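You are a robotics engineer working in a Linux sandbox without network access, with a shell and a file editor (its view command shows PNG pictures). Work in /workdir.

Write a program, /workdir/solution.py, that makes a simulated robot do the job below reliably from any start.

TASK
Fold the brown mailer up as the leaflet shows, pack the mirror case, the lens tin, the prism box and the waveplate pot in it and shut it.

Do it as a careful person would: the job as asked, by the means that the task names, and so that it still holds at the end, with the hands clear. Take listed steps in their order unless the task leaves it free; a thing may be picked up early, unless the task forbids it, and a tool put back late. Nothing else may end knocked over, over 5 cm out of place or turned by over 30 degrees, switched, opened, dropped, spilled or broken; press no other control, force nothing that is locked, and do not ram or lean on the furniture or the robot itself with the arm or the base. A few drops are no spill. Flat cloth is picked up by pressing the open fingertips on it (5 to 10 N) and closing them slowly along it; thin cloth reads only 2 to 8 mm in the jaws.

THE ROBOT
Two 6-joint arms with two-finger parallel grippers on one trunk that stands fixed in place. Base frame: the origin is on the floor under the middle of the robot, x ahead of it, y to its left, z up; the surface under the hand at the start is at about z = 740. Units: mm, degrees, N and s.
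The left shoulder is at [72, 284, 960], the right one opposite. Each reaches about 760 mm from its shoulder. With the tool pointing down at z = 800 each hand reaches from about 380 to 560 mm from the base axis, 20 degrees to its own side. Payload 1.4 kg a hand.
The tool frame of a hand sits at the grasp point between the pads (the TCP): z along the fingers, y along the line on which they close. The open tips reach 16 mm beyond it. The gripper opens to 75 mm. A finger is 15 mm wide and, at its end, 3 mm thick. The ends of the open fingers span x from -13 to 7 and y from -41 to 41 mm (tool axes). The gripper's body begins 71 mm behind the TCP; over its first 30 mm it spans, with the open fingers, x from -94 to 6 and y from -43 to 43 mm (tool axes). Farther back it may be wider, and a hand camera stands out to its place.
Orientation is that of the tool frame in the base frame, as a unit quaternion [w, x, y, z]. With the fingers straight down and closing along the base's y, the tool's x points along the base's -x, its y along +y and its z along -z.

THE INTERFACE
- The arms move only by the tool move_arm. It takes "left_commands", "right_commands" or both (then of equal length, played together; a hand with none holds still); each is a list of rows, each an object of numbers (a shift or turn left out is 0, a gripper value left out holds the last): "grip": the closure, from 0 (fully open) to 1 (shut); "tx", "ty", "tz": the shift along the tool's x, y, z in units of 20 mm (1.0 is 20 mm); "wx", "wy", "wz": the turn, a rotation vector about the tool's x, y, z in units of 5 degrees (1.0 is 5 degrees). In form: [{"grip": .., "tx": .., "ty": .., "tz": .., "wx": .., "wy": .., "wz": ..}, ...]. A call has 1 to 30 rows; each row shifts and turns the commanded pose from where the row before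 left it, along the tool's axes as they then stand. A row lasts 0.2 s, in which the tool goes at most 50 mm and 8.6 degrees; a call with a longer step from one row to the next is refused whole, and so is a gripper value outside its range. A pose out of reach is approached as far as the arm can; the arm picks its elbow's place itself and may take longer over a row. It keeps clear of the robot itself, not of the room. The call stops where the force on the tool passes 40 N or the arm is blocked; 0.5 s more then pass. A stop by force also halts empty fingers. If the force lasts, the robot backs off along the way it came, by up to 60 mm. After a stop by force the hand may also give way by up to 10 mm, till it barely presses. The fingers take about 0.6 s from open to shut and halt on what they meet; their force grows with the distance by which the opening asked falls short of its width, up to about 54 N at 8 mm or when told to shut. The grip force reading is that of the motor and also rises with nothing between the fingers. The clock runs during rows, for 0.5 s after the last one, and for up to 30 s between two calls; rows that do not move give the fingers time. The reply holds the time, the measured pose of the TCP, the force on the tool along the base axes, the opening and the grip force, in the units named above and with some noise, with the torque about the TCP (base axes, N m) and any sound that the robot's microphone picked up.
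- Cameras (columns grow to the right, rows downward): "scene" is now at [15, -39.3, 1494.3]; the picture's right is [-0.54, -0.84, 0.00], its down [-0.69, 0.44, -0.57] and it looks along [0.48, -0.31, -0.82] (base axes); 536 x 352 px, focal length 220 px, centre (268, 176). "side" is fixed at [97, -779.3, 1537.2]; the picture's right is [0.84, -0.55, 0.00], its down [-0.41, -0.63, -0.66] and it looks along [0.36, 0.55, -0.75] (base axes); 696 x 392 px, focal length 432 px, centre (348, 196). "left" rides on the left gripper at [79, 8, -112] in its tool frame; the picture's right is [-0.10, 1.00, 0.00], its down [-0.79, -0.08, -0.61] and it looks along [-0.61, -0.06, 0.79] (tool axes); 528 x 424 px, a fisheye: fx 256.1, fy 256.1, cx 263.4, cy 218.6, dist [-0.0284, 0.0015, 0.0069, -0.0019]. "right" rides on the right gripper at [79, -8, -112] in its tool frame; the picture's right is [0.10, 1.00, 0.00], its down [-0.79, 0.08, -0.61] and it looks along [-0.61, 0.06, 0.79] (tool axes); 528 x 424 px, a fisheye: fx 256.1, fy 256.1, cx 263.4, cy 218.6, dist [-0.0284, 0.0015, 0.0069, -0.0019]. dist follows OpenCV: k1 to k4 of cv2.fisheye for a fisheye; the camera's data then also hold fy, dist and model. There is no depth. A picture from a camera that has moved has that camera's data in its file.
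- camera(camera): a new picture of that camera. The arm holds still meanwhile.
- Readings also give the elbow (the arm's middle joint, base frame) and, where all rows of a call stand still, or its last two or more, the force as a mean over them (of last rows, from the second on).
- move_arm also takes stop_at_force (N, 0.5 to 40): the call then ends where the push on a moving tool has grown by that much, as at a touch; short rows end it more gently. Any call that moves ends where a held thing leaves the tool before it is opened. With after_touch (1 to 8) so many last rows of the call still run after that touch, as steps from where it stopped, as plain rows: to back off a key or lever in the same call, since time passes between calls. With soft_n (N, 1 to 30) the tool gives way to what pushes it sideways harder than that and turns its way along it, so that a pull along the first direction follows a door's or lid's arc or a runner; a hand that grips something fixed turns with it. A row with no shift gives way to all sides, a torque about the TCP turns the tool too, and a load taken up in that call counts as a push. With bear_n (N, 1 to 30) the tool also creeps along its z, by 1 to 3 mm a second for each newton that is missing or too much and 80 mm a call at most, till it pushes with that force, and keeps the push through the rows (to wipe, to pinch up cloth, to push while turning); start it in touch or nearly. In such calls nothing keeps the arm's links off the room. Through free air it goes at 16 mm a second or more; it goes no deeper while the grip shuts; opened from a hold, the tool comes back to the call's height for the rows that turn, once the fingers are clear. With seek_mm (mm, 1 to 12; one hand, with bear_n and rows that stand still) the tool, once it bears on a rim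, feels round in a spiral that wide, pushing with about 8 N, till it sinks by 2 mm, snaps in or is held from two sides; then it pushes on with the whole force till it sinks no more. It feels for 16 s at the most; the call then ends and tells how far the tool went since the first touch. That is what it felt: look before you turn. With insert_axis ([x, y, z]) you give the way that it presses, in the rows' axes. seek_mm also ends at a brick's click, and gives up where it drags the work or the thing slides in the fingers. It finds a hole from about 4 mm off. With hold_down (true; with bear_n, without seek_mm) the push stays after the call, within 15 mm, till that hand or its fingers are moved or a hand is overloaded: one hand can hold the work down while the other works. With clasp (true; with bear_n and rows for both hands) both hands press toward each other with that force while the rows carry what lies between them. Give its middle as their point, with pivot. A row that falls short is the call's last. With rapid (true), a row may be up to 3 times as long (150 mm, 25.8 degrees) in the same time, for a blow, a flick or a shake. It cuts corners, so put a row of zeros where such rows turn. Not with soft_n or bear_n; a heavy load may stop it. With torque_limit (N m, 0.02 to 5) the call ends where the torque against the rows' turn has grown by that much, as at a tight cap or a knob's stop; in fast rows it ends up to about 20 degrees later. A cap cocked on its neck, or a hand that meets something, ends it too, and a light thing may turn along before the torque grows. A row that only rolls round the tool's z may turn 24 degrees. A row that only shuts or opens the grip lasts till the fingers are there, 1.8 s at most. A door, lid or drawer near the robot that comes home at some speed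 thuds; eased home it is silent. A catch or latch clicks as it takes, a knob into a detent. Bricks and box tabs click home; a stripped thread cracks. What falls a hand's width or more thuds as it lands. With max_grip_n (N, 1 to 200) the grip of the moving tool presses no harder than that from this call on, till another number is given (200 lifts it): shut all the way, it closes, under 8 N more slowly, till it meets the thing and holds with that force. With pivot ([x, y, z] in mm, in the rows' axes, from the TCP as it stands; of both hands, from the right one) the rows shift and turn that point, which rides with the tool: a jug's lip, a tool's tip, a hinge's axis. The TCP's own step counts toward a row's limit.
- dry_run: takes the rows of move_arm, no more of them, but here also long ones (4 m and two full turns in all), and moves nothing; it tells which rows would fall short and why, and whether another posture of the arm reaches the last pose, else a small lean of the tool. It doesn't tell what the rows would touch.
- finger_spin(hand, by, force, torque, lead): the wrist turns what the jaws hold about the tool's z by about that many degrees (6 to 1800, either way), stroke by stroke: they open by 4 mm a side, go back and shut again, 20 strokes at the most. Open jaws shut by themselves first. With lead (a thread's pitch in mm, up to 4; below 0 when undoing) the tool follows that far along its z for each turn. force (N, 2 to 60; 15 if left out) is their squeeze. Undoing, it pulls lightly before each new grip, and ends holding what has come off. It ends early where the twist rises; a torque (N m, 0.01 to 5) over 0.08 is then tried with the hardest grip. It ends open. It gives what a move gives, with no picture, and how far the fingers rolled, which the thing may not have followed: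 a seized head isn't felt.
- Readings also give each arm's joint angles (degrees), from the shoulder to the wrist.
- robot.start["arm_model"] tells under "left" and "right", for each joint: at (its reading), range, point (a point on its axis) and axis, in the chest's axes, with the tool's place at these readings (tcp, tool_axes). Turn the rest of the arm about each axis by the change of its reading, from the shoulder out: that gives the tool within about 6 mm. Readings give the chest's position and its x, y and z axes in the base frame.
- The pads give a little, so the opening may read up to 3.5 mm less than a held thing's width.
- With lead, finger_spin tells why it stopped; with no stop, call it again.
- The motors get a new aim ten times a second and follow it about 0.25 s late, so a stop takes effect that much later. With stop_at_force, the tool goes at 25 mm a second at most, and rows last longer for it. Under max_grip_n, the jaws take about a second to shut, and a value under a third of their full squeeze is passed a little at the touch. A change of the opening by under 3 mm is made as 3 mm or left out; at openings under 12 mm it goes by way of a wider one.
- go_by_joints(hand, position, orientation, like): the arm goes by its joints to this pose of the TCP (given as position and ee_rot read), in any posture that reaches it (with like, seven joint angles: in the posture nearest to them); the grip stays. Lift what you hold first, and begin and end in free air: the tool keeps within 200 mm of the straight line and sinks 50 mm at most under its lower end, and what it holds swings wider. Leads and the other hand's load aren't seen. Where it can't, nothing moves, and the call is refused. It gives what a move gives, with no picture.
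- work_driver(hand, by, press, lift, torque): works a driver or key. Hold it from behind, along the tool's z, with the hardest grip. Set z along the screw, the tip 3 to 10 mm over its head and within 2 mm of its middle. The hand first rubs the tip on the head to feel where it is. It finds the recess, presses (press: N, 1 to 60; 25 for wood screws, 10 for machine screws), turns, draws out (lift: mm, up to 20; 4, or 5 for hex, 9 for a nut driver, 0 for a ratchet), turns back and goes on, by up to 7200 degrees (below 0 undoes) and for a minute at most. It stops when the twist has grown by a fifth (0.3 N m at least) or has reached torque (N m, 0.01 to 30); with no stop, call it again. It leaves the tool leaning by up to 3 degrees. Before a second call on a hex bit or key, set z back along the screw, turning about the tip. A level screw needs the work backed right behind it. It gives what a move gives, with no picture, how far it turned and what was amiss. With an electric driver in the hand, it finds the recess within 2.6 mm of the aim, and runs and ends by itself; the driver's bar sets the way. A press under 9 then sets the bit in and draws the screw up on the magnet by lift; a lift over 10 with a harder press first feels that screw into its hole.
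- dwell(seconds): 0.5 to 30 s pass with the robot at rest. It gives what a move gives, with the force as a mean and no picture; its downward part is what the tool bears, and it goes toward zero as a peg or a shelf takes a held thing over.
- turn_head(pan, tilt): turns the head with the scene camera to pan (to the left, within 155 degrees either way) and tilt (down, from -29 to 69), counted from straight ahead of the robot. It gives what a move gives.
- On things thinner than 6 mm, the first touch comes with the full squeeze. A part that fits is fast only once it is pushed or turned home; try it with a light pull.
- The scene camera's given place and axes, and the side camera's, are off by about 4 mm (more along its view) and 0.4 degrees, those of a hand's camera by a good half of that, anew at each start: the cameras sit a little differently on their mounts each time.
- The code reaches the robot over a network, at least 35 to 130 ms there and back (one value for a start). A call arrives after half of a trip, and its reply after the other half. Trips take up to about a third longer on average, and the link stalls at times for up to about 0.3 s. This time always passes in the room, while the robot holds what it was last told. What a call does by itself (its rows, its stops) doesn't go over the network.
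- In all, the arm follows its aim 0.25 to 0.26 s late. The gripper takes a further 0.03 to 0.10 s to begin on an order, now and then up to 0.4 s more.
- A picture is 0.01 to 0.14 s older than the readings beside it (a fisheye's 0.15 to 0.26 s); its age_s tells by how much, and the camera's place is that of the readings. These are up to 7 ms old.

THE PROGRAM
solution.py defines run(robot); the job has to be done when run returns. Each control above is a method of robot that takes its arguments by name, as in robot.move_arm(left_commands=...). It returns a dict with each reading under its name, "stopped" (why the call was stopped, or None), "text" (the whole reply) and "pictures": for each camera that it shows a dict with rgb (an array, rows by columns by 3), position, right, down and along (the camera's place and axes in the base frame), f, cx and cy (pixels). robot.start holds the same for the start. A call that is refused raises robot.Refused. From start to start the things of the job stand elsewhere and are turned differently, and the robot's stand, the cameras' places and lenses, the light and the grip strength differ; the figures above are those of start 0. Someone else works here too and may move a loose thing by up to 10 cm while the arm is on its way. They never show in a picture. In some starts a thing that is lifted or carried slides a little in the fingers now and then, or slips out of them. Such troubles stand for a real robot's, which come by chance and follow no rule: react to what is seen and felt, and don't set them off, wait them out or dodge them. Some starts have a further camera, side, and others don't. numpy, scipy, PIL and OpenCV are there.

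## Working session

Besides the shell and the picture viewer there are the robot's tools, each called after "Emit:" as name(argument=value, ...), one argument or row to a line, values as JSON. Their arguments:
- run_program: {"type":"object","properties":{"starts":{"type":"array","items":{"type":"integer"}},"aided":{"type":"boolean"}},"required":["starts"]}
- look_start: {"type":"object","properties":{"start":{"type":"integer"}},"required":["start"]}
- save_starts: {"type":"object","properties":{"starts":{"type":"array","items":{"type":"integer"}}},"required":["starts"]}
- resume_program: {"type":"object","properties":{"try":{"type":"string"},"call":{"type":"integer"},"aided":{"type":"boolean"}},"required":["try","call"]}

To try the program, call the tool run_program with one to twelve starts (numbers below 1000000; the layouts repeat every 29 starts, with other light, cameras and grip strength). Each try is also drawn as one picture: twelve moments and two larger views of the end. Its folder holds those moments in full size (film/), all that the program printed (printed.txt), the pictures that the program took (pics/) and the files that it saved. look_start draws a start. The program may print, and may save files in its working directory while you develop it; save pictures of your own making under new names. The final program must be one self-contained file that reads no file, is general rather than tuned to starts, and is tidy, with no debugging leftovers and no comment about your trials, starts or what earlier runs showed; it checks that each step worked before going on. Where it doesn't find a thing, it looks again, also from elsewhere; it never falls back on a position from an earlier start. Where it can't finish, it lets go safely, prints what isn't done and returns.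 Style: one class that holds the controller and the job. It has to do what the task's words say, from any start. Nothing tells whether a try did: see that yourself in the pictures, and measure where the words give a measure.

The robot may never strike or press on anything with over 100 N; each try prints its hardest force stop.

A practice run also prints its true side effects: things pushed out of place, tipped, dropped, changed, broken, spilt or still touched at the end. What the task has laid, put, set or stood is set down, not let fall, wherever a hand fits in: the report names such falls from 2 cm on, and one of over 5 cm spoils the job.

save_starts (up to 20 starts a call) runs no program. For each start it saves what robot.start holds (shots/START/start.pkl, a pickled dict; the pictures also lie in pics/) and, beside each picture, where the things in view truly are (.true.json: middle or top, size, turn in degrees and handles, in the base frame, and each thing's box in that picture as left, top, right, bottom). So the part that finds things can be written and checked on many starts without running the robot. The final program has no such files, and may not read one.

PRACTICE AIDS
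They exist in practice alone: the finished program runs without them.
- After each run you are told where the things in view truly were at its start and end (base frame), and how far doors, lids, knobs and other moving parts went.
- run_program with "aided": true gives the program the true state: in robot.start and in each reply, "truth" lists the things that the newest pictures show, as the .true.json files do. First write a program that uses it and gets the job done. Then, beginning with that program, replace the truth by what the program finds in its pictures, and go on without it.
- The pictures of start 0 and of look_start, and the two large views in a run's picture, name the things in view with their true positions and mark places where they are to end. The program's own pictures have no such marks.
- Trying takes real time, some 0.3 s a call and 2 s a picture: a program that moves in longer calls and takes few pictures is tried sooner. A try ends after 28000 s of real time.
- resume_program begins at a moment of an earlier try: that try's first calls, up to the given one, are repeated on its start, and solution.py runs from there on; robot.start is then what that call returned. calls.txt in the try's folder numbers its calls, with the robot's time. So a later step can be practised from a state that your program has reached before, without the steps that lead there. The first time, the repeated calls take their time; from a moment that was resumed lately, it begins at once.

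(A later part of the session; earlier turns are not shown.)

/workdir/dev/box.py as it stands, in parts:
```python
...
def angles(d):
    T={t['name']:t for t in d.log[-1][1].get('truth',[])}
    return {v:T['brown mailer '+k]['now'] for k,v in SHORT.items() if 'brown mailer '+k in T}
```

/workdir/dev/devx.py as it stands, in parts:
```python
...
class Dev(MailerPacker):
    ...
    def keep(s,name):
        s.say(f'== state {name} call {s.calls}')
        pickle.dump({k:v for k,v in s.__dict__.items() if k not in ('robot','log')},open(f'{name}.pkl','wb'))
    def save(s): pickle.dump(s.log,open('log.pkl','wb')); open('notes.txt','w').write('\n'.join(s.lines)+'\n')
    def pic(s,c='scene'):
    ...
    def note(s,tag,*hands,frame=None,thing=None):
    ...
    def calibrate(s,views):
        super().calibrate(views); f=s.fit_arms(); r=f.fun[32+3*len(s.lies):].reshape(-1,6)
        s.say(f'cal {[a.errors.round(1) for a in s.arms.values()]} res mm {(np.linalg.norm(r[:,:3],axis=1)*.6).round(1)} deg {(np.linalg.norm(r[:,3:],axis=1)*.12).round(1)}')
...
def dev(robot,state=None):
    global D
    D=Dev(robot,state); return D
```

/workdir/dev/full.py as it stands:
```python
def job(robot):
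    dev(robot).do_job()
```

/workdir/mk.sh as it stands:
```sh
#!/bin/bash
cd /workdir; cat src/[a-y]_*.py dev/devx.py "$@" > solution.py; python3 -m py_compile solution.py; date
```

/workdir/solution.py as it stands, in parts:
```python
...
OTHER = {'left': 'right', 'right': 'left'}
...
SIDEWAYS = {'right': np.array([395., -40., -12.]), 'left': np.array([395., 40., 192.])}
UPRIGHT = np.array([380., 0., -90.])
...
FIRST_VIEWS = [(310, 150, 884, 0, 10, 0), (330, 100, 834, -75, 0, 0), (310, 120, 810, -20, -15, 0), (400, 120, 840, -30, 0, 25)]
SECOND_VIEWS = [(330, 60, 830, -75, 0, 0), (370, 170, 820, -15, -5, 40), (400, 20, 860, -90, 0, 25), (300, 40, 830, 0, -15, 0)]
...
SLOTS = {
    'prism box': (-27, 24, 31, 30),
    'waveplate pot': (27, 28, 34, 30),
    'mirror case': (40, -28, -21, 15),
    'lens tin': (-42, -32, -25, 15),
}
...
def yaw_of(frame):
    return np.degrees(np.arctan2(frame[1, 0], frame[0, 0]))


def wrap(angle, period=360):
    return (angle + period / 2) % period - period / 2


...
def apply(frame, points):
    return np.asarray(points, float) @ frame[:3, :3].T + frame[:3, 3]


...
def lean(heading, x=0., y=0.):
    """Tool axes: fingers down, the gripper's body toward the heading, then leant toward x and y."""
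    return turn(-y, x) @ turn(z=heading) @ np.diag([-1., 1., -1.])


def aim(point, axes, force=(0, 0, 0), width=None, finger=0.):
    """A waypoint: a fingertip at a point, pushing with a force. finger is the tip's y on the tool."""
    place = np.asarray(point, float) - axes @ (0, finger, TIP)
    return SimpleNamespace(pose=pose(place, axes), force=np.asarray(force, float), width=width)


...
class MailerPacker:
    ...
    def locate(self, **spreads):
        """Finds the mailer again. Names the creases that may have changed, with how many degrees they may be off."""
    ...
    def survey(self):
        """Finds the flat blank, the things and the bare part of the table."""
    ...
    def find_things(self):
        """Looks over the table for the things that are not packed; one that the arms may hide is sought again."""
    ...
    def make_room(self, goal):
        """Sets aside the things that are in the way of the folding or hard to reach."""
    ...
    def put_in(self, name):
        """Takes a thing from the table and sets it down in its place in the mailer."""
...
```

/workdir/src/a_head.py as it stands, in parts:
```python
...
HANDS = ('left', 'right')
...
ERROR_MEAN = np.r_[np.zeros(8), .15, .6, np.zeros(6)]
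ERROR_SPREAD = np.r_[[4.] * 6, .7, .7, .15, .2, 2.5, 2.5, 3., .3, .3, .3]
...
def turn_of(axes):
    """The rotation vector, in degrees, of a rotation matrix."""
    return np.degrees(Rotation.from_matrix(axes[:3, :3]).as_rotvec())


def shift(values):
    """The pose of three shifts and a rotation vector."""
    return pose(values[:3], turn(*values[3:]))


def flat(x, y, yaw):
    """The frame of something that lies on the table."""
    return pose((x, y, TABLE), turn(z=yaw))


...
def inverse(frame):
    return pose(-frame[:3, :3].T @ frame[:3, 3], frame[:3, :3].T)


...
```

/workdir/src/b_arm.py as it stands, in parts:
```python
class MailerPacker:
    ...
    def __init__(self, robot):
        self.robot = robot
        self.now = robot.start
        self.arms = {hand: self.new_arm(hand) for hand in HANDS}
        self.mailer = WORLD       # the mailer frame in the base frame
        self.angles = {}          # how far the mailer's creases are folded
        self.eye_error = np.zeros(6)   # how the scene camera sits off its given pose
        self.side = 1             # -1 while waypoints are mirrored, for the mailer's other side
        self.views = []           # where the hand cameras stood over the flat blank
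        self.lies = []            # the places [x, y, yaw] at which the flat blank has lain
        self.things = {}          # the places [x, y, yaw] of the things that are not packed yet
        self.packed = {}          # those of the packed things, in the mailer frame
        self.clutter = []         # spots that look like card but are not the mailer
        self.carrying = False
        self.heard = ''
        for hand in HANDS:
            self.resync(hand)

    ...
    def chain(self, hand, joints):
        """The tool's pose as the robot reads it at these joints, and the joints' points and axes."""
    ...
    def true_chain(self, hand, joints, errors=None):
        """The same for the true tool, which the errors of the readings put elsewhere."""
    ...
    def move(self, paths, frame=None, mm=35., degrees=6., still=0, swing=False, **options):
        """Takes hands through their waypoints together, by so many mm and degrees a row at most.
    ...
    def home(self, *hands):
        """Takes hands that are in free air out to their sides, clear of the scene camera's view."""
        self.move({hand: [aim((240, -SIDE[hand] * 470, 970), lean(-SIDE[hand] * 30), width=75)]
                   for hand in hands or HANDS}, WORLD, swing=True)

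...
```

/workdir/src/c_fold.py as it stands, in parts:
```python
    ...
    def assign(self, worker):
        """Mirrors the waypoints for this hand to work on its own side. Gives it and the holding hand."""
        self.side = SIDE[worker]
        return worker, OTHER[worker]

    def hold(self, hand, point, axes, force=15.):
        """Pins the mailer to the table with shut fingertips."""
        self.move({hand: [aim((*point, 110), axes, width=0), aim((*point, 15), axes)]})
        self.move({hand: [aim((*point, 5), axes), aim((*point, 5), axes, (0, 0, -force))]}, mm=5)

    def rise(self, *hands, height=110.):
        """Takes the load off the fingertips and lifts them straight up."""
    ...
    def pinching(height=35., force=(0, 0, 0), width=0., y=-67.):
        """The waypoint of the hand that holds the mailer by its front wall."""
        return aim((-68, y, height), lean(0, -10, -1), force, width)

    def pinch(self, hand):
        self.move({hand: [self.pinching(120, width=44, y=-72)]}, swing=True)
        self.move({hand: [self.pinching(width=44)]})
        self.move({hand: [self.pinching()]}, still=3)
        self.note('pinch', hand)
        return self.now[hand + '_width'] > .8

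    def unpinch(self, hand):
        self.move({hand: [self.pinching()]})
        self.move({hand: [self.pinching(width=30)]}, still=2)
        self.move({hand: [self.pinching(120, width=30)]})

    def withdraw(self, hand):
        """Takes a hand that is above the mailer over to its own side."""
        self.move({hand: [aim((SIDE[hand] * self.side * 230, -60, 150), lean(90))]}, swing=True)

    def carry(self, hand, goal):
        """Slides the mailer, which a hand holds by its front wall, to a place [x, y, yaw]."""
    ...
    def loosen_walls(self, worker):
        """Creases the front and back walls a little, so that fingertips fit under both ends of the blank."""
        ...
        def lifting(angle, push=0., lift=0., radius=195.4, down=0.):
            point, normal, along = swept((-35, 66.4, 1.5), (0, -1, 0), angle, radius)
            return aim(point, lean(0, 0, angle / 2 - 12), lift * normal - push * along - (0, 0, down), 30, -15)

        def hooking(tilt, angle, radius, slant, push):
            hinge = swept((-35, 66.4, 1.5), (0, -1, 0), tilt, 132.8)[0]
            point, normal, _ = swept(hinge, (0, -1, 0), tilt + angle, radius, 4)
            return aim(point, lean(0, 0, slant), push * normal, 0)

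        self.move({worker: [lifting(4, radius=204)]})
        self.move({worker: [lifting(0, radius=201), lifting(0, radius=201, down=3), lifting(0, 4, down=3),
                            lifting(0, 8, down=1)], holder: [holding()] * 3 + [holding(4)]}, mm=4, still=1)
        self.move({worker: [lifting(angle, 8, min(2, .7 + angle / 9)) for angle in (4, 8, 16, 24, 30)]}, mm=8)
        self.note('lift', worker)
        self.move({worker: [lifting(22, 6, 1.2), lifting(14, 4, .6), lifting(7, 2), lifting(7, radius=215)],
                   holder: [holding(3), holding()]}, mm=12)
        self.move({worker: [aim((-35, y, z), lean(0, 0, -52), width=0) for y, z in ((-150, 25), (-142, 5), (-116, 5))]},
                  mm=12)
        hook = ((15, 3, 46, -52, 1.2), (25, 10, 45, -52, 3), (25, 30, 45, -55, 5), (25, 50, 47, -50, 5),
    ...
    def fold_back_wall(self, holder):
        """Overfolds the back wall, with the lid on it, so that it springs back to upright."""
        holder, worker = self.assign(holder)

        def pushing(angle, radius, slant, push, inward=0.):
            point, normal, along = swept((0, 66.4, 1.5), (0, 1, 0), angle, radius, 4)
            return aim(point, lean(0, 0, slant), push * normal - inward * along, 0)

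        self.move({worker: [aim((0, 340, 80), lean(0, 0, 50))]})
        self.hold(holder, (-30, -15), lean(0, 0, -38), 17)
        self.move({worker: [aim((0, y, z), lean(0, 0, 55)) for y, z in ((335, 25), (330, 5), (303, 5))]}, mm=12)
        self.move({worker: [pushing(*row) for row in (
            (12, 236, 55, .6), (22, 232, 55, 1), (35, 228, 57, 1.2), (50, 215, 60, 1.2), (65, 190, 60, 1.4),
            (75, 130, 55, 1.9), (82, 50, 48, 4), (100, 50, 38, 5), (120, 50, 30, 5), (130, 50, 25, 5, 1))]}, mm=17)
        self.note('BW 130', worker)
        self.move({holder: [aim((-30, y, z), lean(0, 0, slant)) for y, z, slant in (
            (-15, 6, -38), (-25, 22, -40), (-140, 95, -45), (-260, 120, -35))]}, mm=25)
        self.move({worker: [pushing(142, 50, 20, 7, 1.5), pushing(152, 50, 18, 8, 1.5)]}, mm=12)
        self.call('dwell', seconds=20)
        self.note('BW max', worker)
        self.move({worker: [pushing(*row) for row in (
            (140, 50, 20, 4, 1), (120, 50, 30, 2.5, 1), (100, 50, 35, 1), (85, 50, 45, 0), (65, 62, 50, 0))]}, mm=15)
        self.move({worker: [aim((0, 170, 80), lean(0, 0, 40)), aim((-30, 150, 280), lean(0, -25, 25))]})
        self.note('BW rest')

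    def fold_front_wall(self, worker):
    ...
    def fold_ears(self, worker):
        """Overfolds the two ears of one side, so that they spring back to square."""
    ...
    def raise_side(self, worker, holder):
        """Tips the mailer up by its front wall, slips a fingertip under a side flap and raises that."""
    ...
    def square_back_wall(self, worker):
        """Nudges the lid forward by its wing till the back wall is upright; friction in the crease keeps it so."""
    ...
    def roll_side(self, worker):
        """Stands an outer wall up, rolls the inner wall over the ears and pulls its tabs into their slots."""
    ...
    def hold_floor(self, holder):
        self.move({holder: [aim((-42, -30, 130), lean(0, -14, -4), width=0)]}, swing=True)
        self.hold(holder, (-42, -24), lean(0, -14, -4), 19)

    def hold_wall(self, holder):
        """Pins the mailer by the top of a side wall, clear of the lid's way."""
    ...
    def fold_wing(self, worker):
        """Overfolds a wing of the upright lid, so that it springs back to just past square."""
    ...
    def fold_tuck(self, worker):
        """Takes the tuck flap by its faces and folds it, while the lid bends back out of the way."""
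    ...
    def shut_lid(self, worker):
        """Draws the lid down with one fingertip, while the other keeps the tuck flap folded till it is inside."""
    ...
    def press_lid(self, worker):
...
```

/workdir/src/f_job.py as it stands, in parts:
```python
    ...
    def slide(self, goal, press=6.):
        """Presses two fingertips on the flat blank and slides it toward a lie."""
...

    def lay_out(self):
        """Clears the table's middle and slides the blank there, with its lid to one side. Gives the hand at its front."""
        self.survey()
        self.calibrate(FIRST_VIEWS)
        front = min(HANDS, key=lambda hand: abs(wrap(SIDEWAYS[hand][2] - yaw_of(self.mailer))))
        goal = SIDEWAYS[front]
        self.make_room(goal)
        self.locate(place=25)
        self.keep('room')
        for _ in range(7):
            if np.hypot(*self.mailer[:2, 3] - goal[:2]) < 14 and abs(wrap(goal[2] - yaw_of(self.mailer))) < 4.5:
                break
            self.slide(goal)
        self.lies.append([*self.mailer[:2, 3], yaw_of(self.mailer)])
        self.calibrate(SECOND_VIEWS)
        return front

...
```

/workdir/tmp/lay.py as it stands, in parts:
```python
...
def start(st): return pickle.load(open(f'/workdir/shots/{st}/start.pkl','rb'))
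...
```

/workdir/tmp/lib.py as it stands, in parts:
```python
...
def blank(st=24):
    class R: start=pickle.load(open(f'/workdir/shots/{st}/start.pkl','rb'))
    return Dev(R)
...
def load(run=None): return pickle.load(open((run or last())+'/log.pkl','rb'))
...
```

```bash
cd /workdir && cat > tmp/cal1.py <<'E'
exec(open('/workdir/tmp/lib.py').read())
def state(run,name):
    s=blank(); s.__dict__.update(pickle.load(open(f'{run}/{name}.pkl','rb'))); return s
if __name__=='__main__':
    s=state('runs/054_start24','laid')
    true=[(378,-29,-79),(390,-36,-14)]
    print(s.lies)
    for hand,lie,p,cam in s.views:
        seen=flat(*true[lie])@cam@inverse(p['mount'])
        read=s.chain(hand,p['joints'])[0]
        print(hand[0],lie,p['joints'].round(),'cam-read',(seen@p['mount']-read@p['mount'])[:3,3].round(1),'rot',turn_of(seen[:3,:3]@read[:3,:3].T).round(1))
    def misses(v,fix):
        errors=dict(zip(HANDS,v[:32].reshape(2,16))); lies=v[32:].reshape(-1,3)
        r=[(errors[h]-ERROR_MEAN)/ERROR_SPREAD for h in HANDS]; r.append(((lies-true)/fix).ravel())
        for hand,lie,p,cam in s.views:
            seen=flat(*lies[lie])@cam@inverse(p['mount']@shift(errors[hand][10:]))
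            c=inverse(seen)@s.true_chain(hand,p['joints'],errors[hand])[0]
            r.append(np.r_[seen[:3,:3]@c[:3,3]/.6,seen[:3,:3]@turn_of(c)/.12])
        return np.concatenate(r)
    for fix in (.3,100):
        f=least_squares(misses,np.r_[ERROR_MEAN,ERROR_MEAN,np.ravel(true)],args=(fix,))
        print(f.cost,f.x[:16],f.x[16:32],f.x[32:]); print((f.fun[38:].reshape(-1,6)*[.6,.6,.6,.12,.12,.12]).round(1))
        C=np.linalg.inv(f.jac.T@f.jac); print('sd',np.sqrt(np.diag(C)))
E
python3 tmp/cal1.py; python3 - <<'E'
import pickle,numpy as np
np.set_printoptions(precision=2,suppress=True)
for st in (24,3):
    S=pickle.load(open(f'/workdir/shots/{st}/start.pkl','rb'))
    for k,v in S['arm_model']['left'].items(): print(k,np.array(v).tolist())
E
```

```text
[[np.float64(381.55771456697033), np.float64(-19.02449737829631), np.float64(-78.9123563363943)], [np.float64(381.25302760344186), np.float64(-38.75096172336042), np.float64(-14.31685130999348)]]
l 0 [25. 25. 95. 69. 85. 24.] cam-read [ 3.5  2.  -4.6] rot [ 0.1 -0.2 -0.9]
l 0 [ 43.  28. 100.  53.  90. -32.] cam-read [ 4.1  0.4 -5.1] rot [ 0.4  0.1 -0.8]
l 0 [ 40.  14. 123.  30.  99.  19.] cam-read [ 3.6  2.3 -4.2] rot [ 1.   0.1 -1.3]
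l 0 [19. 30. 97. 45. 66. -9.] cam-read [ 2.2 -1.2 -3.5] rot [ 0.4 -0.4 -0.9]
r 0 [24. 24. 96. 68. 86. 25.] cam-read [ 8.  -2.2  0.1] rot [-1.6  1.8  1.4]
r 0 [ 40.  25. 103.  49.  89. -33.] cam-read [ 8.7 -3.3  0.3] rot [-2.3  1.8  1.1]
r 0 [ 38.  13. 126.  26.  98.  19.] cam-read [ 8.  -5.2 -1.4] rot [-2.6  1.8  1.3]
r 0 [18. 30. 97. 42. 65. -9.] cam-read [5.3 0.  0. ] rot [-1.6  2.1  1.1]
l 1 [ 43.  32.  94.  53.  89. -28.] cam-read [ 5.   0.8 -5.1] rot [ 0.5  0.2 -1.2]
l 1 [  1.  26. 116.  31.  50.  -8.] cam-read [ 3.9 -1.8 -3.2] rot [ 0.1 -0.6 -1. ]
l 1 [ 34.  31.  89.  45.  69. -50.] cam-read [ 3.6  0.2 -4.6] rot [ 0.3 -0.2 -1. ]
l 1 [ 46.  20. 111.  38. 100.  48.] cam-read [ 4.2  4.7 -5.6] rot [ 1.4  0.2 -1.2]
r 1 [ 46.  34.  90.  53.  89. -30.] cam-read [ 7.6 -3.   0.3] rot [-2.6  1.7  1. ]
r 1 [  5.  25. 118.  25.  50.  -7.] cam-read [ 5.1  3.5 -0.9] rot [-1.   2.3  0.7]
r 1 [ 37.  32.  87.  42.  69. -52.] cam-read [ 4.7 -4.  -3.4] rot [-2.4  1.8  0.6]
r 1 [ 49.  22. 108.  37. 100.  47.] cam-read [ 8.8 -7.1 -3.7] rot [-3.2  1.4  0.9]
134.05041394237307 [-0.4  1.  -0.9  0.9 -0.2 -1.7  0.1 -0.7  0.1  0.9 -0.8 -2.7  5.4 -0.2  0.   0.1] [-0.6  1.7 -3.3  4.8  1.  -1.6  0.2 -0.   0.   1.2  1.  -5.5  7.9 -0.1  0.2  0.1] [377.1 -29.2 -79.3 389.4 -36.  -14.1]
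[[-2.  -0.  -0.5 -0.1  0.1 -0.1]
 [-0.5 -0.4  0.3  0.  -0.  -0.2]
 [ 1.   0.4  0.2  0.1  0.1  0.3]
 [ 0.4  1.5 -0.7 -0.2  0.   0.1]
 [-2.7 -2.  -0.3  0.3  0.1 -0. ]
 [-0.9  0.8 -0.4 -0.1  0.   0.2]
 [ 1.1  0.5  0.9 -0.3  0.1 -0.2]
 [ 0.1 -1.6 -1.1  0.1 -0.  -0.1]
 [-0.4 -0.5  0.2  0.  -0.1 -0. ]
 [ 0.2  1.4 -0.4 -0.  -0.2  0.3]
 [-0.9 -1.   0.1  0.2  0.  -0.1]
 [ 0.2 -1.6  0.5 -0.1 -0.  -0. ]
 [-0.6  0.2 -0.7  0.1 -0.1  0. ]
 [ 1.2 -2.6 -0.1  0.1 -0.2 -0.2]
 [-1.6  1.2  0.  -0.2 -0.1  0. ]
 [-0.5  2.7  1.   0.  -0.1 -0. ]]
sd [0.1 0.2 0.3 0.2 0.1 0.3 0.1 0.2 0.1 0.1 0.7 0.6 0.6 0.1 0.2 0.2 0.1 0.2 0.3 0.2 0.1 0.3 0.1 0.2 0.1 0.1 0.7 0.6 0.5 0.1 0.2 0.2 0.2 0.2 0.1 0.2 0.2 0.1]
40.49488423921153 [ 0.8  0.2  0.6 -0.1 -0.4 -1.1  0.3 -0.7  0.1  0.7 -1.1 -1.2  3.2 -0.2  0.1  0.1] [-0.4 -0.1 -0.1  2.7  0.7 -0.8 -0.1  0.   0.1  0.7  1.6 -2.2  3.7 -0.2  0.1 -0. ] [367.7 -33.1 -79.9 379.6 -40.3 -14.6]
[[-0.7 -1.1 -0.5  0.1  0.1 -0.1]
 [-0.3  0.2  0.2 -0.  -0.1 -0.2]
 [ 0.4  1.2 -0.2  0.   0.   0.3]
 [ 0.7  0.7 -0.2 -0.1  0.1  0. ]
 [-0.2  0.2 -0.3 -0.   0.2 -0. ]
 [-0.4 -0.2 -0.3 -0.  -0.   0.2]
 [-0.  -1.   0.1 -0.1  0.  -0.2]
 [ 0.5 -0.  -0.3  0.   0.1 -0. ]
 [ 0.1  0.2  0.3 -0.  -0.2 -0. ]
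 [ 0.3  0.7  0.5  0.  -0.   0.2]
 [-0.5 -0.7 -0.1  0.1  0.1 -0.2]
 [ 0.1 -0.7  0.  -0.2 -0.  -0.1]
 [ 0.8 -0.5 -0.2  0.1 -0.1  0.1]
 [ 0.1 -0.7  1.3 -0.  -0.  -0.1]
 [-0.5  0.8 -0.4 -0.   0.1  0.1]
 [-0.2  0.9  0.4  0.1 -0.1  0. ]]
sd [0.1 0.3 0.4 0.3 0.1 0.3 0.1 0.2 0.1 0.1 0.7 0.7 0.7 0.1 0.2 0.2 0.1 0.3 0.4 0.3 0.1 0.3 0.1 0.2 0.1 0.1 0.7 0.7 0.6 0.1 0.2 0.2 0.8 1.  0.1 0.8 1.1 0.1]
at [32.2, 17.77, 0.0, 89.99, 71.99, 90.27, 32.08]
range [[-148.0, 173.0], [-88.0, 118.0], [0.0, 0.0], [2.0, 175.0], [-88.0, 88.0], [2.0, 178.0], [-118.0, 118.0]]
point [[60.0, 300.0, -40.9], [76.9, 289.3, 0.0], [76.9, 289.3, 0.0], [145.1, 246.4, 251.4], [358.0, 112.3, 233.8], [391.7, 91.1, 160.0], [358.5, 112.2, 124.5]]
axis [[0.0, 0.0, -1.0], [0.5328, 0.8462, 0.0], [0.0, 0.0, 0.0], [0.5328, 0.8462, 0.0], [0.5328, 0.8462, 0.0], [0.8462, -0.5328, 0.0043], [-0.0062, -0.0018, 1.0]]
slides [False, False, False, False, False, False, False]
tcp [315.3, 112.6, -6.8]
tool_axes [[-1.0, 0.0021, -0.0062], [0.0021, 1.0, 0.0018], [0.0062, 0.0018, -1.0]]
at [48.68, 25.12, 0.0, 79.57, 74.45, 90.23, 48.31]
range [[-148.0, 173.0], [-88.0, 118.0], [0.0, 0.0], [2.0, 175.0], [-88.0, 88.0], [2.0, 178.0], [-118.0, 118.0]]
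point [[60.0, 300.0, -40.9], [73.2, 285.0, 0.0], [73.2, 285.0, 0.0], [147.2, 200.8, 239.0], [313.7, 11.4, 234.9], [340.5, -19.1, 161.5], [314.9, 10.3, 125.7]]
axis [[0.0, 0.0, -1.0], [0.7511, 0.6602, 0.0], [0.0, 0.0, 0.0], [0.7511, 0.6602, 0.0], [0.7511, 0.6602, 0.0], [0.6601, -0.751, 0.015], [-0.0129, 0.0086, 0.9999]]
slides [False, False, False, False, False, False, False]
tcp [272.6, 9.4, -5.9]
tool_axes [[-0.9999, 0.0064, -0.013], [0.0065, 0.9999, -0.0085], [0.0129, -0.0086, -0.9999]]
```

```bash
cd /workdir && grep -n "loosen_walls\|fold_back_wall" dev/e*.py | head; cat dev/e22.py dev/e23.py 2>/dev/null | head -70; cat tmp/dry.py; cat tmp/col.py
```

```text
dev/e23.py:3:    s.loosen_walls(F); s.locate(); s.fold_back_wall(F); s.pic(); s.rep('bw'); s.locate(); s.fold_front_wall(F); s.pic(); s.rep('fw'); s.locate(); s.keep('x24')
def job(robot):
    s=dev(robot,'z24'); s.sync(); s.side=1; h,o='right','left'; S='R'; M=s.work()
    G=lambda z,w=0,f=(0,0,0),y=-69.5:aim((-68,y,z),lean(0,-10,-5),f,w)
    s.move({o:[G(130,40,y=-78)]},swing=True); s.move({o:[G(35,40)]}); s.move({o:[G(35)]},still=3); s.move({o:[G(35,0,(0,0,-12))]}); s.rep('pinch',o)
    s.move({h:[aim((230,60,140),lean(60,40,-10),width=0)]},swing=True)
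    s.move({h:[aim(p,lean(60,40,-10),f) for p,f in (((190,135,115),(0,0,0)),((125,135,115),(0,0,0)),((125,55,125),(0,-2,0)))]},mm=15); s.call('dwell',seconds=5); s.pic(); s.rep('nudge',h)
    s.move({h:[aim(p,lean(60,40,-10)) for p in ((125,130,115),(190,130,115),(230,40,140))]},mm=20); s.pic(); s.rep('nudged',h)
    B=lambda p,l,w=0,f=(0,0,0),ly=-20:aim(p,lean(90,l,ly),f,w,w/2)
    s.move({h:[B((275,-15,60),52,ly=-5)]},swing=True)
    s.move({o:[G(65,y=-65)],h:[B((265,-15,6),52,ly=-5)]},still=1); s.rep('lifted',o)
    s.move({h:[B((231,-15,6),52,ly=-5)]},mm=12); s.rep('under',h)
    s.move({o:[G(35),G(35,0,(1,0,-18))],h:[B(xz(108.2,1.5,12,120,-15,-4),52,0,fxz(12,0,.8),-5)]},mm=8); s.rep('down',o,h)
    s.move({h:[B(xz(108.2,1.5,a,r,-10,-4),l,0,fxz(a,0,1.3),ly) for a,r,l,ly in ((25,118,50,-5),(45,116,42,-10),(70,105,30,-15))]},mm=12); s.rep('O',h)
    print(follow(s,o,G(35))[:2].round(2)); s.sync(); s.keep('a24')
    s.move({h:[B(xz(108.2,1.5,90,92,-10,-4),20,0,fxz(90,0,2))]},mm=12); s.rep('O',h)
    for b,off,w,f in ((100,4,0,5),(120,4,20,6),(145,3.5,30,6),(165,3,34,6),(182,2,34,6)):
        s.move({h:[B(xz(108.2,64.5,b,27,-10,-off),20,w,fxz(b,0,f))]},mm=6); s.rep('T %d'%b,h)
    s.pic('side'); s.keep('a24b')
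    for b,l,r,f in ((200,15,26,5),(225,10,34,4),(245,5,42,3),(258,0,44,2)):
        p=xz(101.4,64.5,b,r,-10,-1.5); s.move({h:[B(p,l,(110.5-p[0])/polar(l)[0],fxz(b,0,f)*(0,0,1))]},mm=6,still=1); s.rep('I %d'%b,h)
        if s.now[h+'_contact_force'][2]>14: s.pic(); s.rep('stuck'); return
    P=lambda f=0,w=0:aim((104.8,-10,20),lean(90,0,-20),(0,0,-f),w)
    s.move({h:[P()]},still=4,max_grip_n=20); s.rep('pinch',h); s.pic('side')
    for f in (5,10,15):
        s.move({h:[P(f)]},still=1); s.rep('press %d'%f,h)
    s.move({h:[P()]}); s.move({h:[P(0,25)]},still=3); s.rep('open',h)
    s.move({h:[aim((104.8,-35,110),lean(90,0,-20),width=25)]}); s.rep('up',h); s.pic('side'); s.pic(h); s.keep('a24c')
def job(robot):
    s=dev(robot,'s24'); F,L='right','left'
    s.loosen_walls(F); s.locate(); s.fold_back_wall(F); s.pic(); s.rep('bw'); s.locate(); s.fold_front_wall(F); s.pic(); s.rep('fw'); s.locate(); s.keep('x24')
    s.move({F:[aim((300,-400,900),lean(0))]},WORLD,swing=True)
    s.pinch(L); s.rep('pinched',L); s.carry(L,np.array([390,0,-90.])); s.move({L:[s.pinching(force=(0,0,-15))]}); s.pic(); s.rep('carried',L); s.locate(); s.keep('y24')
    s.fold_ears(F); s.unpinch(L); s.pic(); s.rep('ears R'); s.locate()
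    s.move({L:[aim((-230,-30,150),lean(90))]},swing=True)
    s.assign(L); s.pinch(F); s.move({F:[s.pinching(force=(0,0,-15))]}); s.rep('pinched',F); s.locate(); s.fold_ears(L); s.pic(); s.rep('ears L'); s.pic('side'); s.keep('z24')
"""runs solution.py's job offline on a perfect robot; checks reach only"""
import sys,pickle,re
src=open('/workdir/solution.py').read(); exec(src)
class Fake:
    Refused=ValueError
    def __init__(f): f.start=pickle.load(open('/workdir/shots/24/start.pkl','rb')); f.start={k:v for k,v in f.start.items() if k not in('truth',) and not k.startswith('left_position')}
def call(s,name,**kw):
    s.calls+=1
    for h,a in s.arms.items():
        T=s.chain(h,a.joints)[0]; x,y,z,w=Rotation.from_matrix(T[:3,:3]).as_quat()
        s.now={**s.now,h+'_position':T[:3,3],h+'_ee_rot':[w,x,y,z],h+'_joint angles':np.insert(a.joints,2,0)}
    return {'stopped':None}
Dev.call=call; Dev.pic=lambda s,*a,**k:None; Dev.keep=lambda s,n:None; Dev.save=lambda s:None; Dev.sync=lambda s:None
Dev.true_lie=lambda s:[s.mailer[0,3],s.mailer[1,3],yaw_of(s.mailer)]
class Big(dict):
    def __missing__(d,k): return 999
Dev.ang=lambda s:Big()
Dev.rep=lambda s,tag='',*h:print(tag,[s.arms[k].joints.round().astype(int).tolist() for k in h]) if '-v' in sys.argv else None
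run(Fake()); print('dry done',D.calls)
exec(open('/workdir/tmp/lib.py').read())
from scipy.spatial import cKDTree
def _mirror(poly): return [(-x,y) for x,y in poly][::-1]
PAN={'B':(None,None,None,[(-108.2,-66.4),(108.2,-66.4),(108.2,66.4),(-108.2,66.4)]),
 'FW':('B',(0,-66.4),(-1,0),[(-104.8,-129),(104.8,-129),(104.8,-66.4),(-104.8,-66.4)]),
 'BW':('B',(0,66.4),(1,0),[(-104.8,66.4),(104.8,66.4),(104.8,129),(-104.8,129)]),
 'LID':('BW',(0,129),(1,0),[(-96.6,129),(96.6,129),(96.6,258.6),(-96.6,258.6)]),
 'TK':('LID',(0,258.6),(1,0),[(-92.3,258.6),(92.3,258.6),(91.8,302),(87,311),(77,315.6),(-77,315.6),(-87,311),(-91.8,302)])}
for n,par,x,poly in (('FE','FW',104.8,[(104.8,-127.2),(142,-124.8),(167,-111.3),(167,-73),(163,-69.5),(104.8,-69.5)]),
   ('BE','BW',104.8,[(104.8,69.5),(163,69.5),(167,73),(167,111.3),(142,124.8),(104.8,127.2)]),
   ('O','B',108.2,[(108.2,-68),(171.2,-68),(171.2,68),(108.2,68)]),('T','O',171.2,[(171.2,-63.6),(178,-63.6),(178,63.6),(171.2,63.6)]),
   ('I','T',178,[(178,-63.4),(238.8,-60.7),(238.8,60.7),(178,63.4)]),
   ('W','LID',96.6,[(96.6,131),(117,139.3),(134.8,158.5),(150.7,186.7),(150.7,233.5),(96.6,252.5)])):
    for sd,sg in (('R',1),('L',-1)):
        PAN[sd+n]=(par if par in ('B','FW','BW','LID') else sd+par,(sg*x,0),(0,-sg),poly if sg>0 else _mirror(poly))
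def pposes(ang):
    T={'B':np.eye(4)}
    if 'tilt' in ang: R=turn(-ang['tilt']); p=np.array([0,66.4,1.5]); T['B']=pose(p-R@p,R)
    for n,(par,p,a,poly) in PAN.items():
        if par:
            g=ang.get(n,0); R=turn(a[0]*g,a[1]*g); p=np.array([p[0],p[1],1.5]); T[n]=T[par]@pose(p-R@p,R)
    return T
def on(ang,n,x,y,z=1.5): return apply(pposes(ang)[n],(x,y,z))
def boxpts(x,y,z,st=5):
    g=np.stack(np.meshgrid(*[np.linspace(a,b,max(2,int((b-a)/st)+1)) for a,b in (x,y,z)],indexing='ij'),-1)
    m=np.ones(g.shape[:3],bool); m[1:-1,1:-1,1:-1]=False; return g[m]
def cyl(a,b,r,st=7):
    a,b=np.array(a,float),np.array(b,float); u=unit(b-a); v=unit(np.cross(u,(.3,.5,.8))); w=np.cross(u,v)
    t=np.linspace(0,1,int(np.linalg.norm(b-a)/st)+2); f=np.linspace(0,6.28,int(6.28*r/st)+3)
    return (a+t[:,None,None]*(b-a)+r*(np.cos(f)[:,None]*v+np.sin(f)[:,None]*w)).reshape(-1,3)
FS=np.array([(16,-5,7,2.5),(0,-18,7,6),(-20,-36,7,13),(-40,-55,7,22),(-58,-70,7,30),(-75,-70,7,30)])[::-1]
def parts(h,w):
    F=[]
    for z in np.arange(16,-76,-2.):
        x0,x1,t=[np.interp(z,FS[:,0],FS[:,k]) for k in (1,2,3)]
        F.append(boxpts((x0,x1),(w/2,w/2+t),(z,z),4))
    F=np.vstack(F); F=np.r_[F,F*(1,-1,1)]; cy=-8*SIDE[h]
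    return dict(tip=F[F[:,2]>6],fing=F[F[:,2]<=6],body=boxpts((-94,6),(-45,45),(-101,-71)),cyl=np.r_[cyl((-44,0,-101),(-44,0,-200),30),cyl((-44,0,-200),(-44,0,-255),38)],
                cam=np.r_[boxpts((70,100),(cy-14,cy+14),(-132,-103)),cyl((-14,cy,-120),(70,cy,-120),7)])
def pdist(P,poly):
    poly=np.array(poly,float); a=poly; b=np.roll(poly,-1,0); d=b-a; Q=P[:,None,:2]-a
    t=np.clip((Q*d).sum(-1)/(d*d).sum(-1),0,1); e=np.linalg.norm(Q-t[...,None]*d,axis=-1).min(1)
    cr=d[:,0]*Q[...,1]-d[:,1]*Q[...,0]; ins=(cr>=0).all(1)|(cr<=0).all(1)
    return np.hypot(np.where(ins,0,e),P[:,2]-1.5)-1.5
def housing(J,A,st=9):
    g=np.sign(A[4]@(J[4]-J[5])); return np.r_[cyl(J[4]-5*g*A[4],J[4]+64*g*A[4],33,st),cyl(J[4]+63*g*A[4],J[4]+64*g*A[4],15,st),cyl(J[3]-36*A[3],J[3]+36*A[3],36,st)]
class Chk:
    def __init__(c,x=350,y=0,yaw=-90):
        c.s=blank(24); c.M=flat(x,y,yaw); c.q={h:c.s.solve(h,aim((330,-SIDE[h]*200,850),lean(0)).pose,c.s.read_joints(h))[0] for h in HANDS}; c.P={}
    def put(c,h,wp):
        T=c.M@wp.pose; q,miss=c.s.posture(h,T); c.q[h]=q; _,J,A=c.s.true_chain(h,q)
        P={k:apply(wp.pose,v) for k,v in parts(h,wp.width or 0).items()}; J=apply(inverse(c.M),J)
        P['arm']=np.r_[cyl(J[2],J[3],38,12),cyl(J[1],J[2],38,12)]; P['hous']=housing(J,A@c.M[:3,:3]); c.P[h]=P; return q,miss
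    def __call__(c,tag,ang,lim=12,**wps):
        o=tag; T=pposes(ang)
        for h,wp in wps.items():
            q,miss=c.put(h,wp); o+=f' | {h[0]} q{q.round(0).astype(int)}'+(f' MISS {miss:.0f}' if miss>.5 else '')
            for k,P in c.P[h].items():
                for n in PAN:
                    d=pdist(apply(inverse(T[n]),P),PAN[n][3]).min()
                    if d<(lim if k not in('tip','fing') else 2 if k=='tip' else 3): o+=f' {k}-{n}:{d:.0f}'
                if k not in('tip',) and P[:,2].min()<(2 if k=='fing' else 8): o+=f' {k}-table:{P[:,2].min():.0f}'
                W=apply(c.M,P); m=(W[:,0]<150)&(W[:,2]<920)&(W[:,2]>840)
                if k!='arm' and m.any(): o+=f' {k}-PLATE'
        if len(c.P)==2:
            a,b=[np.vstack(list(c.P[h].values())) for h in HANDS]; d=cKDTree(a[::3]).query(b[::3])[0].min()
            if d<80: o+=f' | hands {d:.0f}'
        print(o.replace('  ',' ').replace('  ',' '))
```

```bash
cd /workdir && python3 - <<'E'
import re
p='src/c_fold.py'; t=open(p).read()
t=t.replace("""        self.move({worker: [lifting(4, radius=204)]})
""","""        self.hold(holder, (-10, 105), lean(0, 0, 25), 17)
        self.move({worker: [aim((-35, -150, 90), lean(0, 0, -10), width=30)]}, swing=True)
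        self.move({worker: [lifting(4, radius=204)]})
""")
t=t.replace("""        self.move({hand: [aim((*point, 110), axes, width=0), aim((*point, 15), axes)]})
""","""        self.move({hand: [aim((*point, 120), axes, width=0)]}, swing=True)
        self.move({hand: [aim((*point, 15), axes)]})
""")
t=t.replace("""        self.move({holder: [aim((-42, -30, 130), lean(0, -14, -4), width=0)]}, swing=True)
        self.hold(holder, (-42, -24)""","""        self.hold(holder, (-42, -24)""")
t=t.replace("""        self.move({worker: [aim((0, 340, 80), lean(0, 0, 50))]})""","""        self.move({worker: [aim((0, 340, 80), lean(0, 0, 50))]}, swing=True)""")
open(p,'w').write(t)
p='src/f_job.py'; t=open(p).read()
i=t.index('    def lay_out(self):')
t=t[:i]+'''    def clear_table(self):
        """Finds the flat blank, chooses to which side its lid is to point and clears the room for that."""
        self.survey()
        self.calibrate(FIRST_VIEWS)
        self.first = min(HANDS, key=lambda hand: abs(wrap(SIDEWAYS[hand][2] - yaw_of(self.mailer))))
        self.make_room(SIDEWAYS[self.first])

    def lay_out(self):
        """Slides the blank to the table's middle, with its lid to one side."""
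        goal = SIDEWAYS[self.first]
        self.locate(place=25)
        for _ in range(7):
            if np.hypot(*self.mailer[:2, 3] - goal[:2]) < 14 and abs(wrap(goal[2] - yaw_of(self.mailer))) < 4.5:
                break
            self.slide(goal)
        self.lies.append([*self.mailer[:2, 3], yaw_of(self.mailer)])
        self.calibrate(SECOND_VIEWS)

    # ------------------------------------------------------------------ the job

    def expect(self, **angles):
        """Notes the angles that creases should have now."""
        self.angles.update({name.replace('_', ' '): angle for name, angle in angles.items()})

    def take_hold(self, worker):
        """Pins the mailer by its front wall with the other hand, for this hand to work on its side."""
        if self.holder != OTHER[worker]:
            self.release()
            worker, holder = self.assign(worker)
            self.locate(back_wall=5, front_wall=3, lid=2)
            if not self.pinch(holder):
                raise RuntimeError('the front wall is not in the fingers')
            self.holder = holder
            self.move({holder: [self.pinching(force=(0, 0, -15))]})
            self.locate(place=4, back_wall=3, front_wall=2)

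    def release(self):
        if self.holder:
            self.unpinch(self.holder)
            self.withdraw(self.holder)
            self.holder = None

    def loosen(self):
        self.loosen_walls(self.first)
        self.expect(front_wall=17, back_wall=5)
        self.locate(front_wall=15, back_wall=5)

    def stand_back_wall(self):
        self.fold_back_wall(self.first)
        self.expect(back_wall=86, left_back_ear=-9, right_back_ear=-9)
        self.locate(front_wall=5, back_wall=10, lid=3)

    def stand_front_wall(self):
        self.fold_front_wall(self.first)
        self.expect(front_wall=87, left_front_ear=-10, right_front_ear=-10)
        self.home()
        self.locate(front_wall=10, back_wall=5, lid=2)

    def turn_mailer(self):
        self.take_hold(self.first)
        self.move({self.holder: [self.pinching()]})
        self.carry(self.holder, UPRIGHT + (10, 0, 0))
        self.move({self.holder: [self.pinching(force=(0, 0, -15))]})
        self.expect(back_wall=80)
        self.locate(place=6, back_wall=8, front_wall=2)

    def tuck_ears(self):
        for worker in (self.first, OTHER[self.first]):
            self.take_hold(worker)
            self.fold_ears(worker)
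            self.angles.update({f'{worker} front ear': 90, f'{worker} back ear': 90})

    def raise_sides(self):
        for worker in (OTHER[self.first], self.first):
            self.take_hold(worker)
            self.raise_side(worker, self.holder)
            self.angles[f'{worker} outer wall'] = 42
        self.square_back_wall(worker)
        self.expect(back_wall=87)
        self.locate(place=6, back_wall=5, left_outer_wall=8, right_outer_wall=8)

    def roll(self, worker):
        self.take_hold(worker)
        self.heard = ''
        self.roll_side(worker)
        self.withdraw(worker)
        if 'click' not in self.heard:
            raise RuntimeError(f'the {worker} wall has not clicked home')
        self.angles.update({f'{worker} outer wall': 90, f'{worker} wall top': 85, f'{worker} inner wall': 95})
        self.expect(back_wall=89, front_wall=90)

    def roll_first(self):
        self.roll(self.first)

    def roll_second(self):
        self.roll(OTHER[self.first])
        self.move({self.holder: [self.pinching()]})
        self.locate(place=6, lid=3)
        self.carry(self.holder, UPRIGHT)
        self.release()

    def fold_wings(self):
        for worker in (self.first, OTHER[self.first]):
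            worker, holder = self.assign(worker)
            self.locate(lid=4, left_wing=5, right_wing=5)
            self.hold_floor(holder)
            self.fold_wing(worker)
            self.angles[f'{worker} wing'] = 100
            self.rise(holder, height=130)
            self.withdraw(holder)

    def fold_flap(self):
        worker, holder = self.assign(OTHER[self.first])
        self.locate(lid=4, left_wing=8, right_wing=8)
        self.hold_wall(holder)
        self.fold_tuck(worker)
        self.rise(holder, height=130)
        self.expect(lid=-15, tuck_flap=55)
        self.home()
        self.locate(lid=6, tuck_flap=10)

    def pack(self):
        for name in SLOTS:
            self.find_things()
            self.locate(lid=2)
            self.put_in(name)
            self.packed[name] = np.array([SLOTS[name][0], SLOTS[name][2], 90])
            self.things.pop(name)
            self.home()
            self.note('packed', thing=(name, apply(self.mailer, (*self.packed[name][:2], 0))))

    def shut(self):
        worker, holder = self.assign('left')
        self.locate(lid=3)
        self.hold_wall(holder)
        self.shut_lid(worker)
        self.press_lid(worker)
        self.rise(holder, height=130)
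        self.home()
        self.expect(lid=90, tuck_flap=90)
        self.locate(lid=5, tuck_flap=5)

    def steps(self):
        return [self.clear_table, self.lay_out, self.loosen, self.stand_back_wall, self.stand_front_wall, self.turn_mailer,
                self.tuck_ears, self.raise_sides, self.roll_first, self.roll_second, self.fold_wings, self.fold_flap,
                self.pack, self.shut]
'''
open(p,'w').write(t)
p='src/b_arm.py'; t=open(p).read()
t=t.replace("""        self.carrying = False
        self.heard""","""        self.first = 'right'      # the hand at the blank's front while it lies sideways
        self.holder = None        # the hand that holds the mailer by its front wall
        self.carrying = False
        self.heard""")
open(p,'w').write(t)
p='dev/devx.py'; t=open(p).read()
t=t.replace("""    def save(s):""","""    def go(s,after=None,until=None):
        steps=s.steps(); names=[f.__name__ for f in steps]
        for f in steps[names.index(after)+1 if after else 0:names.index(until)+1 if until else None]: f(); s.keep(f.__name__)
    def save(s):""")
t=t.replace("""            s.__dict__.update(pickle""","""            s.holder=None; s.first='right'; s.__dict__.update(pickle""")
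open(p,'w').write(t)
open('dev/full.py','w').write("def job(robot):\n    dev(robot).go()\n")
open('res.sh','w').write('''#!/bin/bash
# ./res.sh RUN STATE [UNTIL] : builds a solution.py that goes on after a kept state
cd /workdir; R=$(ls -d runs/$1*); U=None; [ -n "$3" ] && U="'$3'"
echo "def job(robot): dev(robot,'$R/$2').go('$2',$U)" > dev/res.py; ./mk.sh dev/res.py; echo $R; grep "== state $2 " $R/notes.txt
''')
E
chmod +x res.sh; cp runs/054_start24/laid.pkl runs/054_start24/lay_out.pkl; ./res.sh 054 lay_out
```

```text
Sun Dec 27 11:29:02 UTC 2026
runs/054_start24
```

Emit:
resume_program(
  try="054_start24",
  call=120,
  aided=true,
)

```text
start 24: the program ran to its end; ended at 361 s after 44 calls; force stops 0; side effects: wj mailer flap is still touched; picture: runs/055_start24/film.png
truly, at the start (base frame, mm): brown mailer middle [378.0, -29.0, 741.0], turned -79.0 degrees; mirror case middle [577.0, 299.0, 749.0], turned -42.0 degrees; brown mailer inside top [382.0, -28.0, 743.0], turned -79.0 degrees; lens tin middle [486.0, 336.0, 749.0], turned 67.0 degrees; prism box middle [292.0, -280.0, 749.0], turned 128.0 degrees; waveplate pot middle [483.0, -475.0, 749.0], turned -160.0 degrees; brown mailer left outer wall middle [351.0, 108.0, 741.0], turned to 0.0 degrees (shut 90.0, open 0.0); brown mailer left wall top middle [345.0, 143.0, 741.0], turned to 0.0 degrees (shut 90.0, open 0.0); brown mailer right front ear middle [308.0, -180.0, 741.0], turned to -0.0 degrees (shut 90.0, open 0.0); brown mailer left front ear middle [257.0, 85.0, 741.0], turned to -0.0 degrees (shut 90.0, open 0.0); brown mailer left inner wall middle [338.0, 176.0, 741.0], turned to 0.0 degrees (shut 90.0, open 0.0); brown mailer front wall middle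 [282.0, -48.0, 741.0], turned to 0.0 degrees (shut 90.0, open 0.0); brown mailer right outer wall middle [404.0, -167.0, 741.0], turned to 0.0 degrees (shut 90.0, open 0.0); brown mailer right wall top middle [411.0, -201.0, 741.0], turned to 0.0 degrees (shut 90.0, open 0.0); brown mailer left back ear middle [447.0, 122.0, 741.0], turned to 0.0 degrees (shut 90.0, open 0.0); brown mailer right inner wall middle [417.0, -235.0, 741.0], turned to 0.0 degrees (shut 90.0, open 0.0)
truly, at the end (base frame, mm): brown mailer middle [331.0, -156.0, 741.0], turned -10.0 degrees; mirror case middle [488.0, 426.0, 749.0], turned 16.0 degrees; brown mailer inside top [331.0, -152.0, 743.0], turned -10.0 degrees; lens tin middle [397.0, 433.0, 749.0], turned 83.0 degrees; prism box middle [402.0, -394.0, 749.0], turned 164.0 degrees; waveplate pot middle [483.0, -475.0, 749.0], turned -160.0 degrees; brown mailer back wall middle [340.0, -101.0, 771.0], turned to 110.0 degrees (shut 90.0, open 0.0); brown mailer lid middle [334.0, -136.0, 861.0], turned to 1.9 degrees (shut 90.0, open 0.0); brown mailer left back ear middle [208.0, -75.0, 771.0], turned to -6.9 degrees (shut 90.0, open 0.0); brown mailer left lid wing middle [215.0, -116.0, 862.0], turned to 0.1 degrees (shut 90.0, open 0.0); brown mailer left outer wall middle [193.0, -133.0, 742.0], turned to 0.2 degrees (shut 90.0, open 0.0); brown mailer front wall middle [319.0, -224.0, 773.0], turned to 85.9 degrees (shut 90.0, open 0.0); brown mailer left wall top middle [158.0, -127.0, 742.0], turned to -0.3 degrees (shut 90.0, open 0.0); brown mailer right back ear middle [473.0, -120.0, 771.0], turned to -6.9 degrees (shut 90.0, open 0.0); brown mailer left front ear middle [186.0, -207.0, 771.0], turned to -10.8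 degrees (shut 90.0, open 0.0); brown mailer right lid wing middle [453.0, -157.0, 862.0], turned to 0.1 degrees (shut 90.0, open 0.0)
truly, parts that move: brown mailer left outer wall turns from 90 (shut) to 0 (open) degrees: 0 at the start, -0.1 to 0.9 on the way, 0.2 at the end; brown mailer left wall top turns from 90 (shut) to 0 (open) degrees: 0 at the start, -1.3 to 0 on the way, -0.3 at the end; brown mailer right front ear turns from 90 (shut) to 0 (open) degrees: -0 at the start, -24.4 to 0.1 on the way, -24.4 at the end; brown mailer left front ear turns from 90 (shut) to 0 (open) degrees: -0 at the start, -24.4 to 0.1 on the way, -10.8 at the end; brown mailer left inner wall turns from 90 (shut) to 0 (open) degrees: 0 at the start, -0.3 to 0 on the way, -0.3 at the end; brown mailer front wall turns from 90 (shut) to 0 (open) degrees: 0 at the start, -0.4 to 145.2 on the way, 85.9 at the end; brown mailer right outer wall turns from 90 (shut) to 0 (open) degrees: 0 at the start, 0 to 0.7 on the way, 0 at the end; brown mailer right wall top turns from 90 (shut) to 0 (open) degrees: 0 at the start, 0 to 0.4 on the way, 0.3 at the end
ABORT #162 RuntimeError('the front wall is not in the fingers') go:1501 turn_mailer:1387 take_hold:1359
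```

```bash
cd /workdir && cat $(ls -d runs/* | tail -1)/notes.txt
```

```text
lift #127 d=9,6,1 tilt 3 BW=3 | r [-23 -41 103] e[12 47 5] F[0 0 0] w30.0
hook #130 d=9,13,1 tilt 26 FW=49 BW=26 | r [-36 -66 100] e[-1 -6 -5] F[-1 -7 -2] w0.0
 fit 0.88 b1.1 FW~33(22) BW~0(8) #134 d=5,7,0 tilt 7 FW=22 BW=8
== state loosen call 134
BW 130 #141 d=5,7,0 BW=126 LID=-5 | l [2 29 54] e[2 -9 12] F[-2 3 6] w0.0
BW max #144 d=5,6,0 BW=146 LID=0 LBE=-22 RBE=-22 | l [3 14 39] e[3 -10 11] F[-1 1 9] w0.0
BW rest #146 d=5,3,0 BW=86 LBE=-10 RBE=-10
 fit 0.94 b-0.4 FW~23(22) BW~86(86) LID~0(0) #147 d=10,7,0
== state stand_back_wall call 147
FW max #154 d=10,7,0 FW=145 LFE=-24 RFE=-24 | r [11 -24 33] e[1 -3 1] F[-1 -6 10] w0.0 | l [-31 3 6] e[-1 -3 1] F[0 0 21] w0.0
FW rest #156 d=10,7,0 FW=86 LFE=-11
 fit 0.91 b-0.6 FW~86(86) BW~72(86) LID~-2(0) #158 d=10,6,1
== state stand_front_wall call 158
 fit 0.92 b-0.6 FW~86(86) BW~72(86) LID~-2(0) #159 d=10,6,1
pinch #162 d=-19,-131,4 BW=110 LID=2 LBE=-7 RBE=-7 | l [-67 -65 36] e[1 2 1] F[1 0 0] w0.0
ABORT #162 RuntimeError('the front wall is not in the fingers') go:1501 turn_mailer:1387 take_hold:1359
end #164 d=-19,-131,4
```

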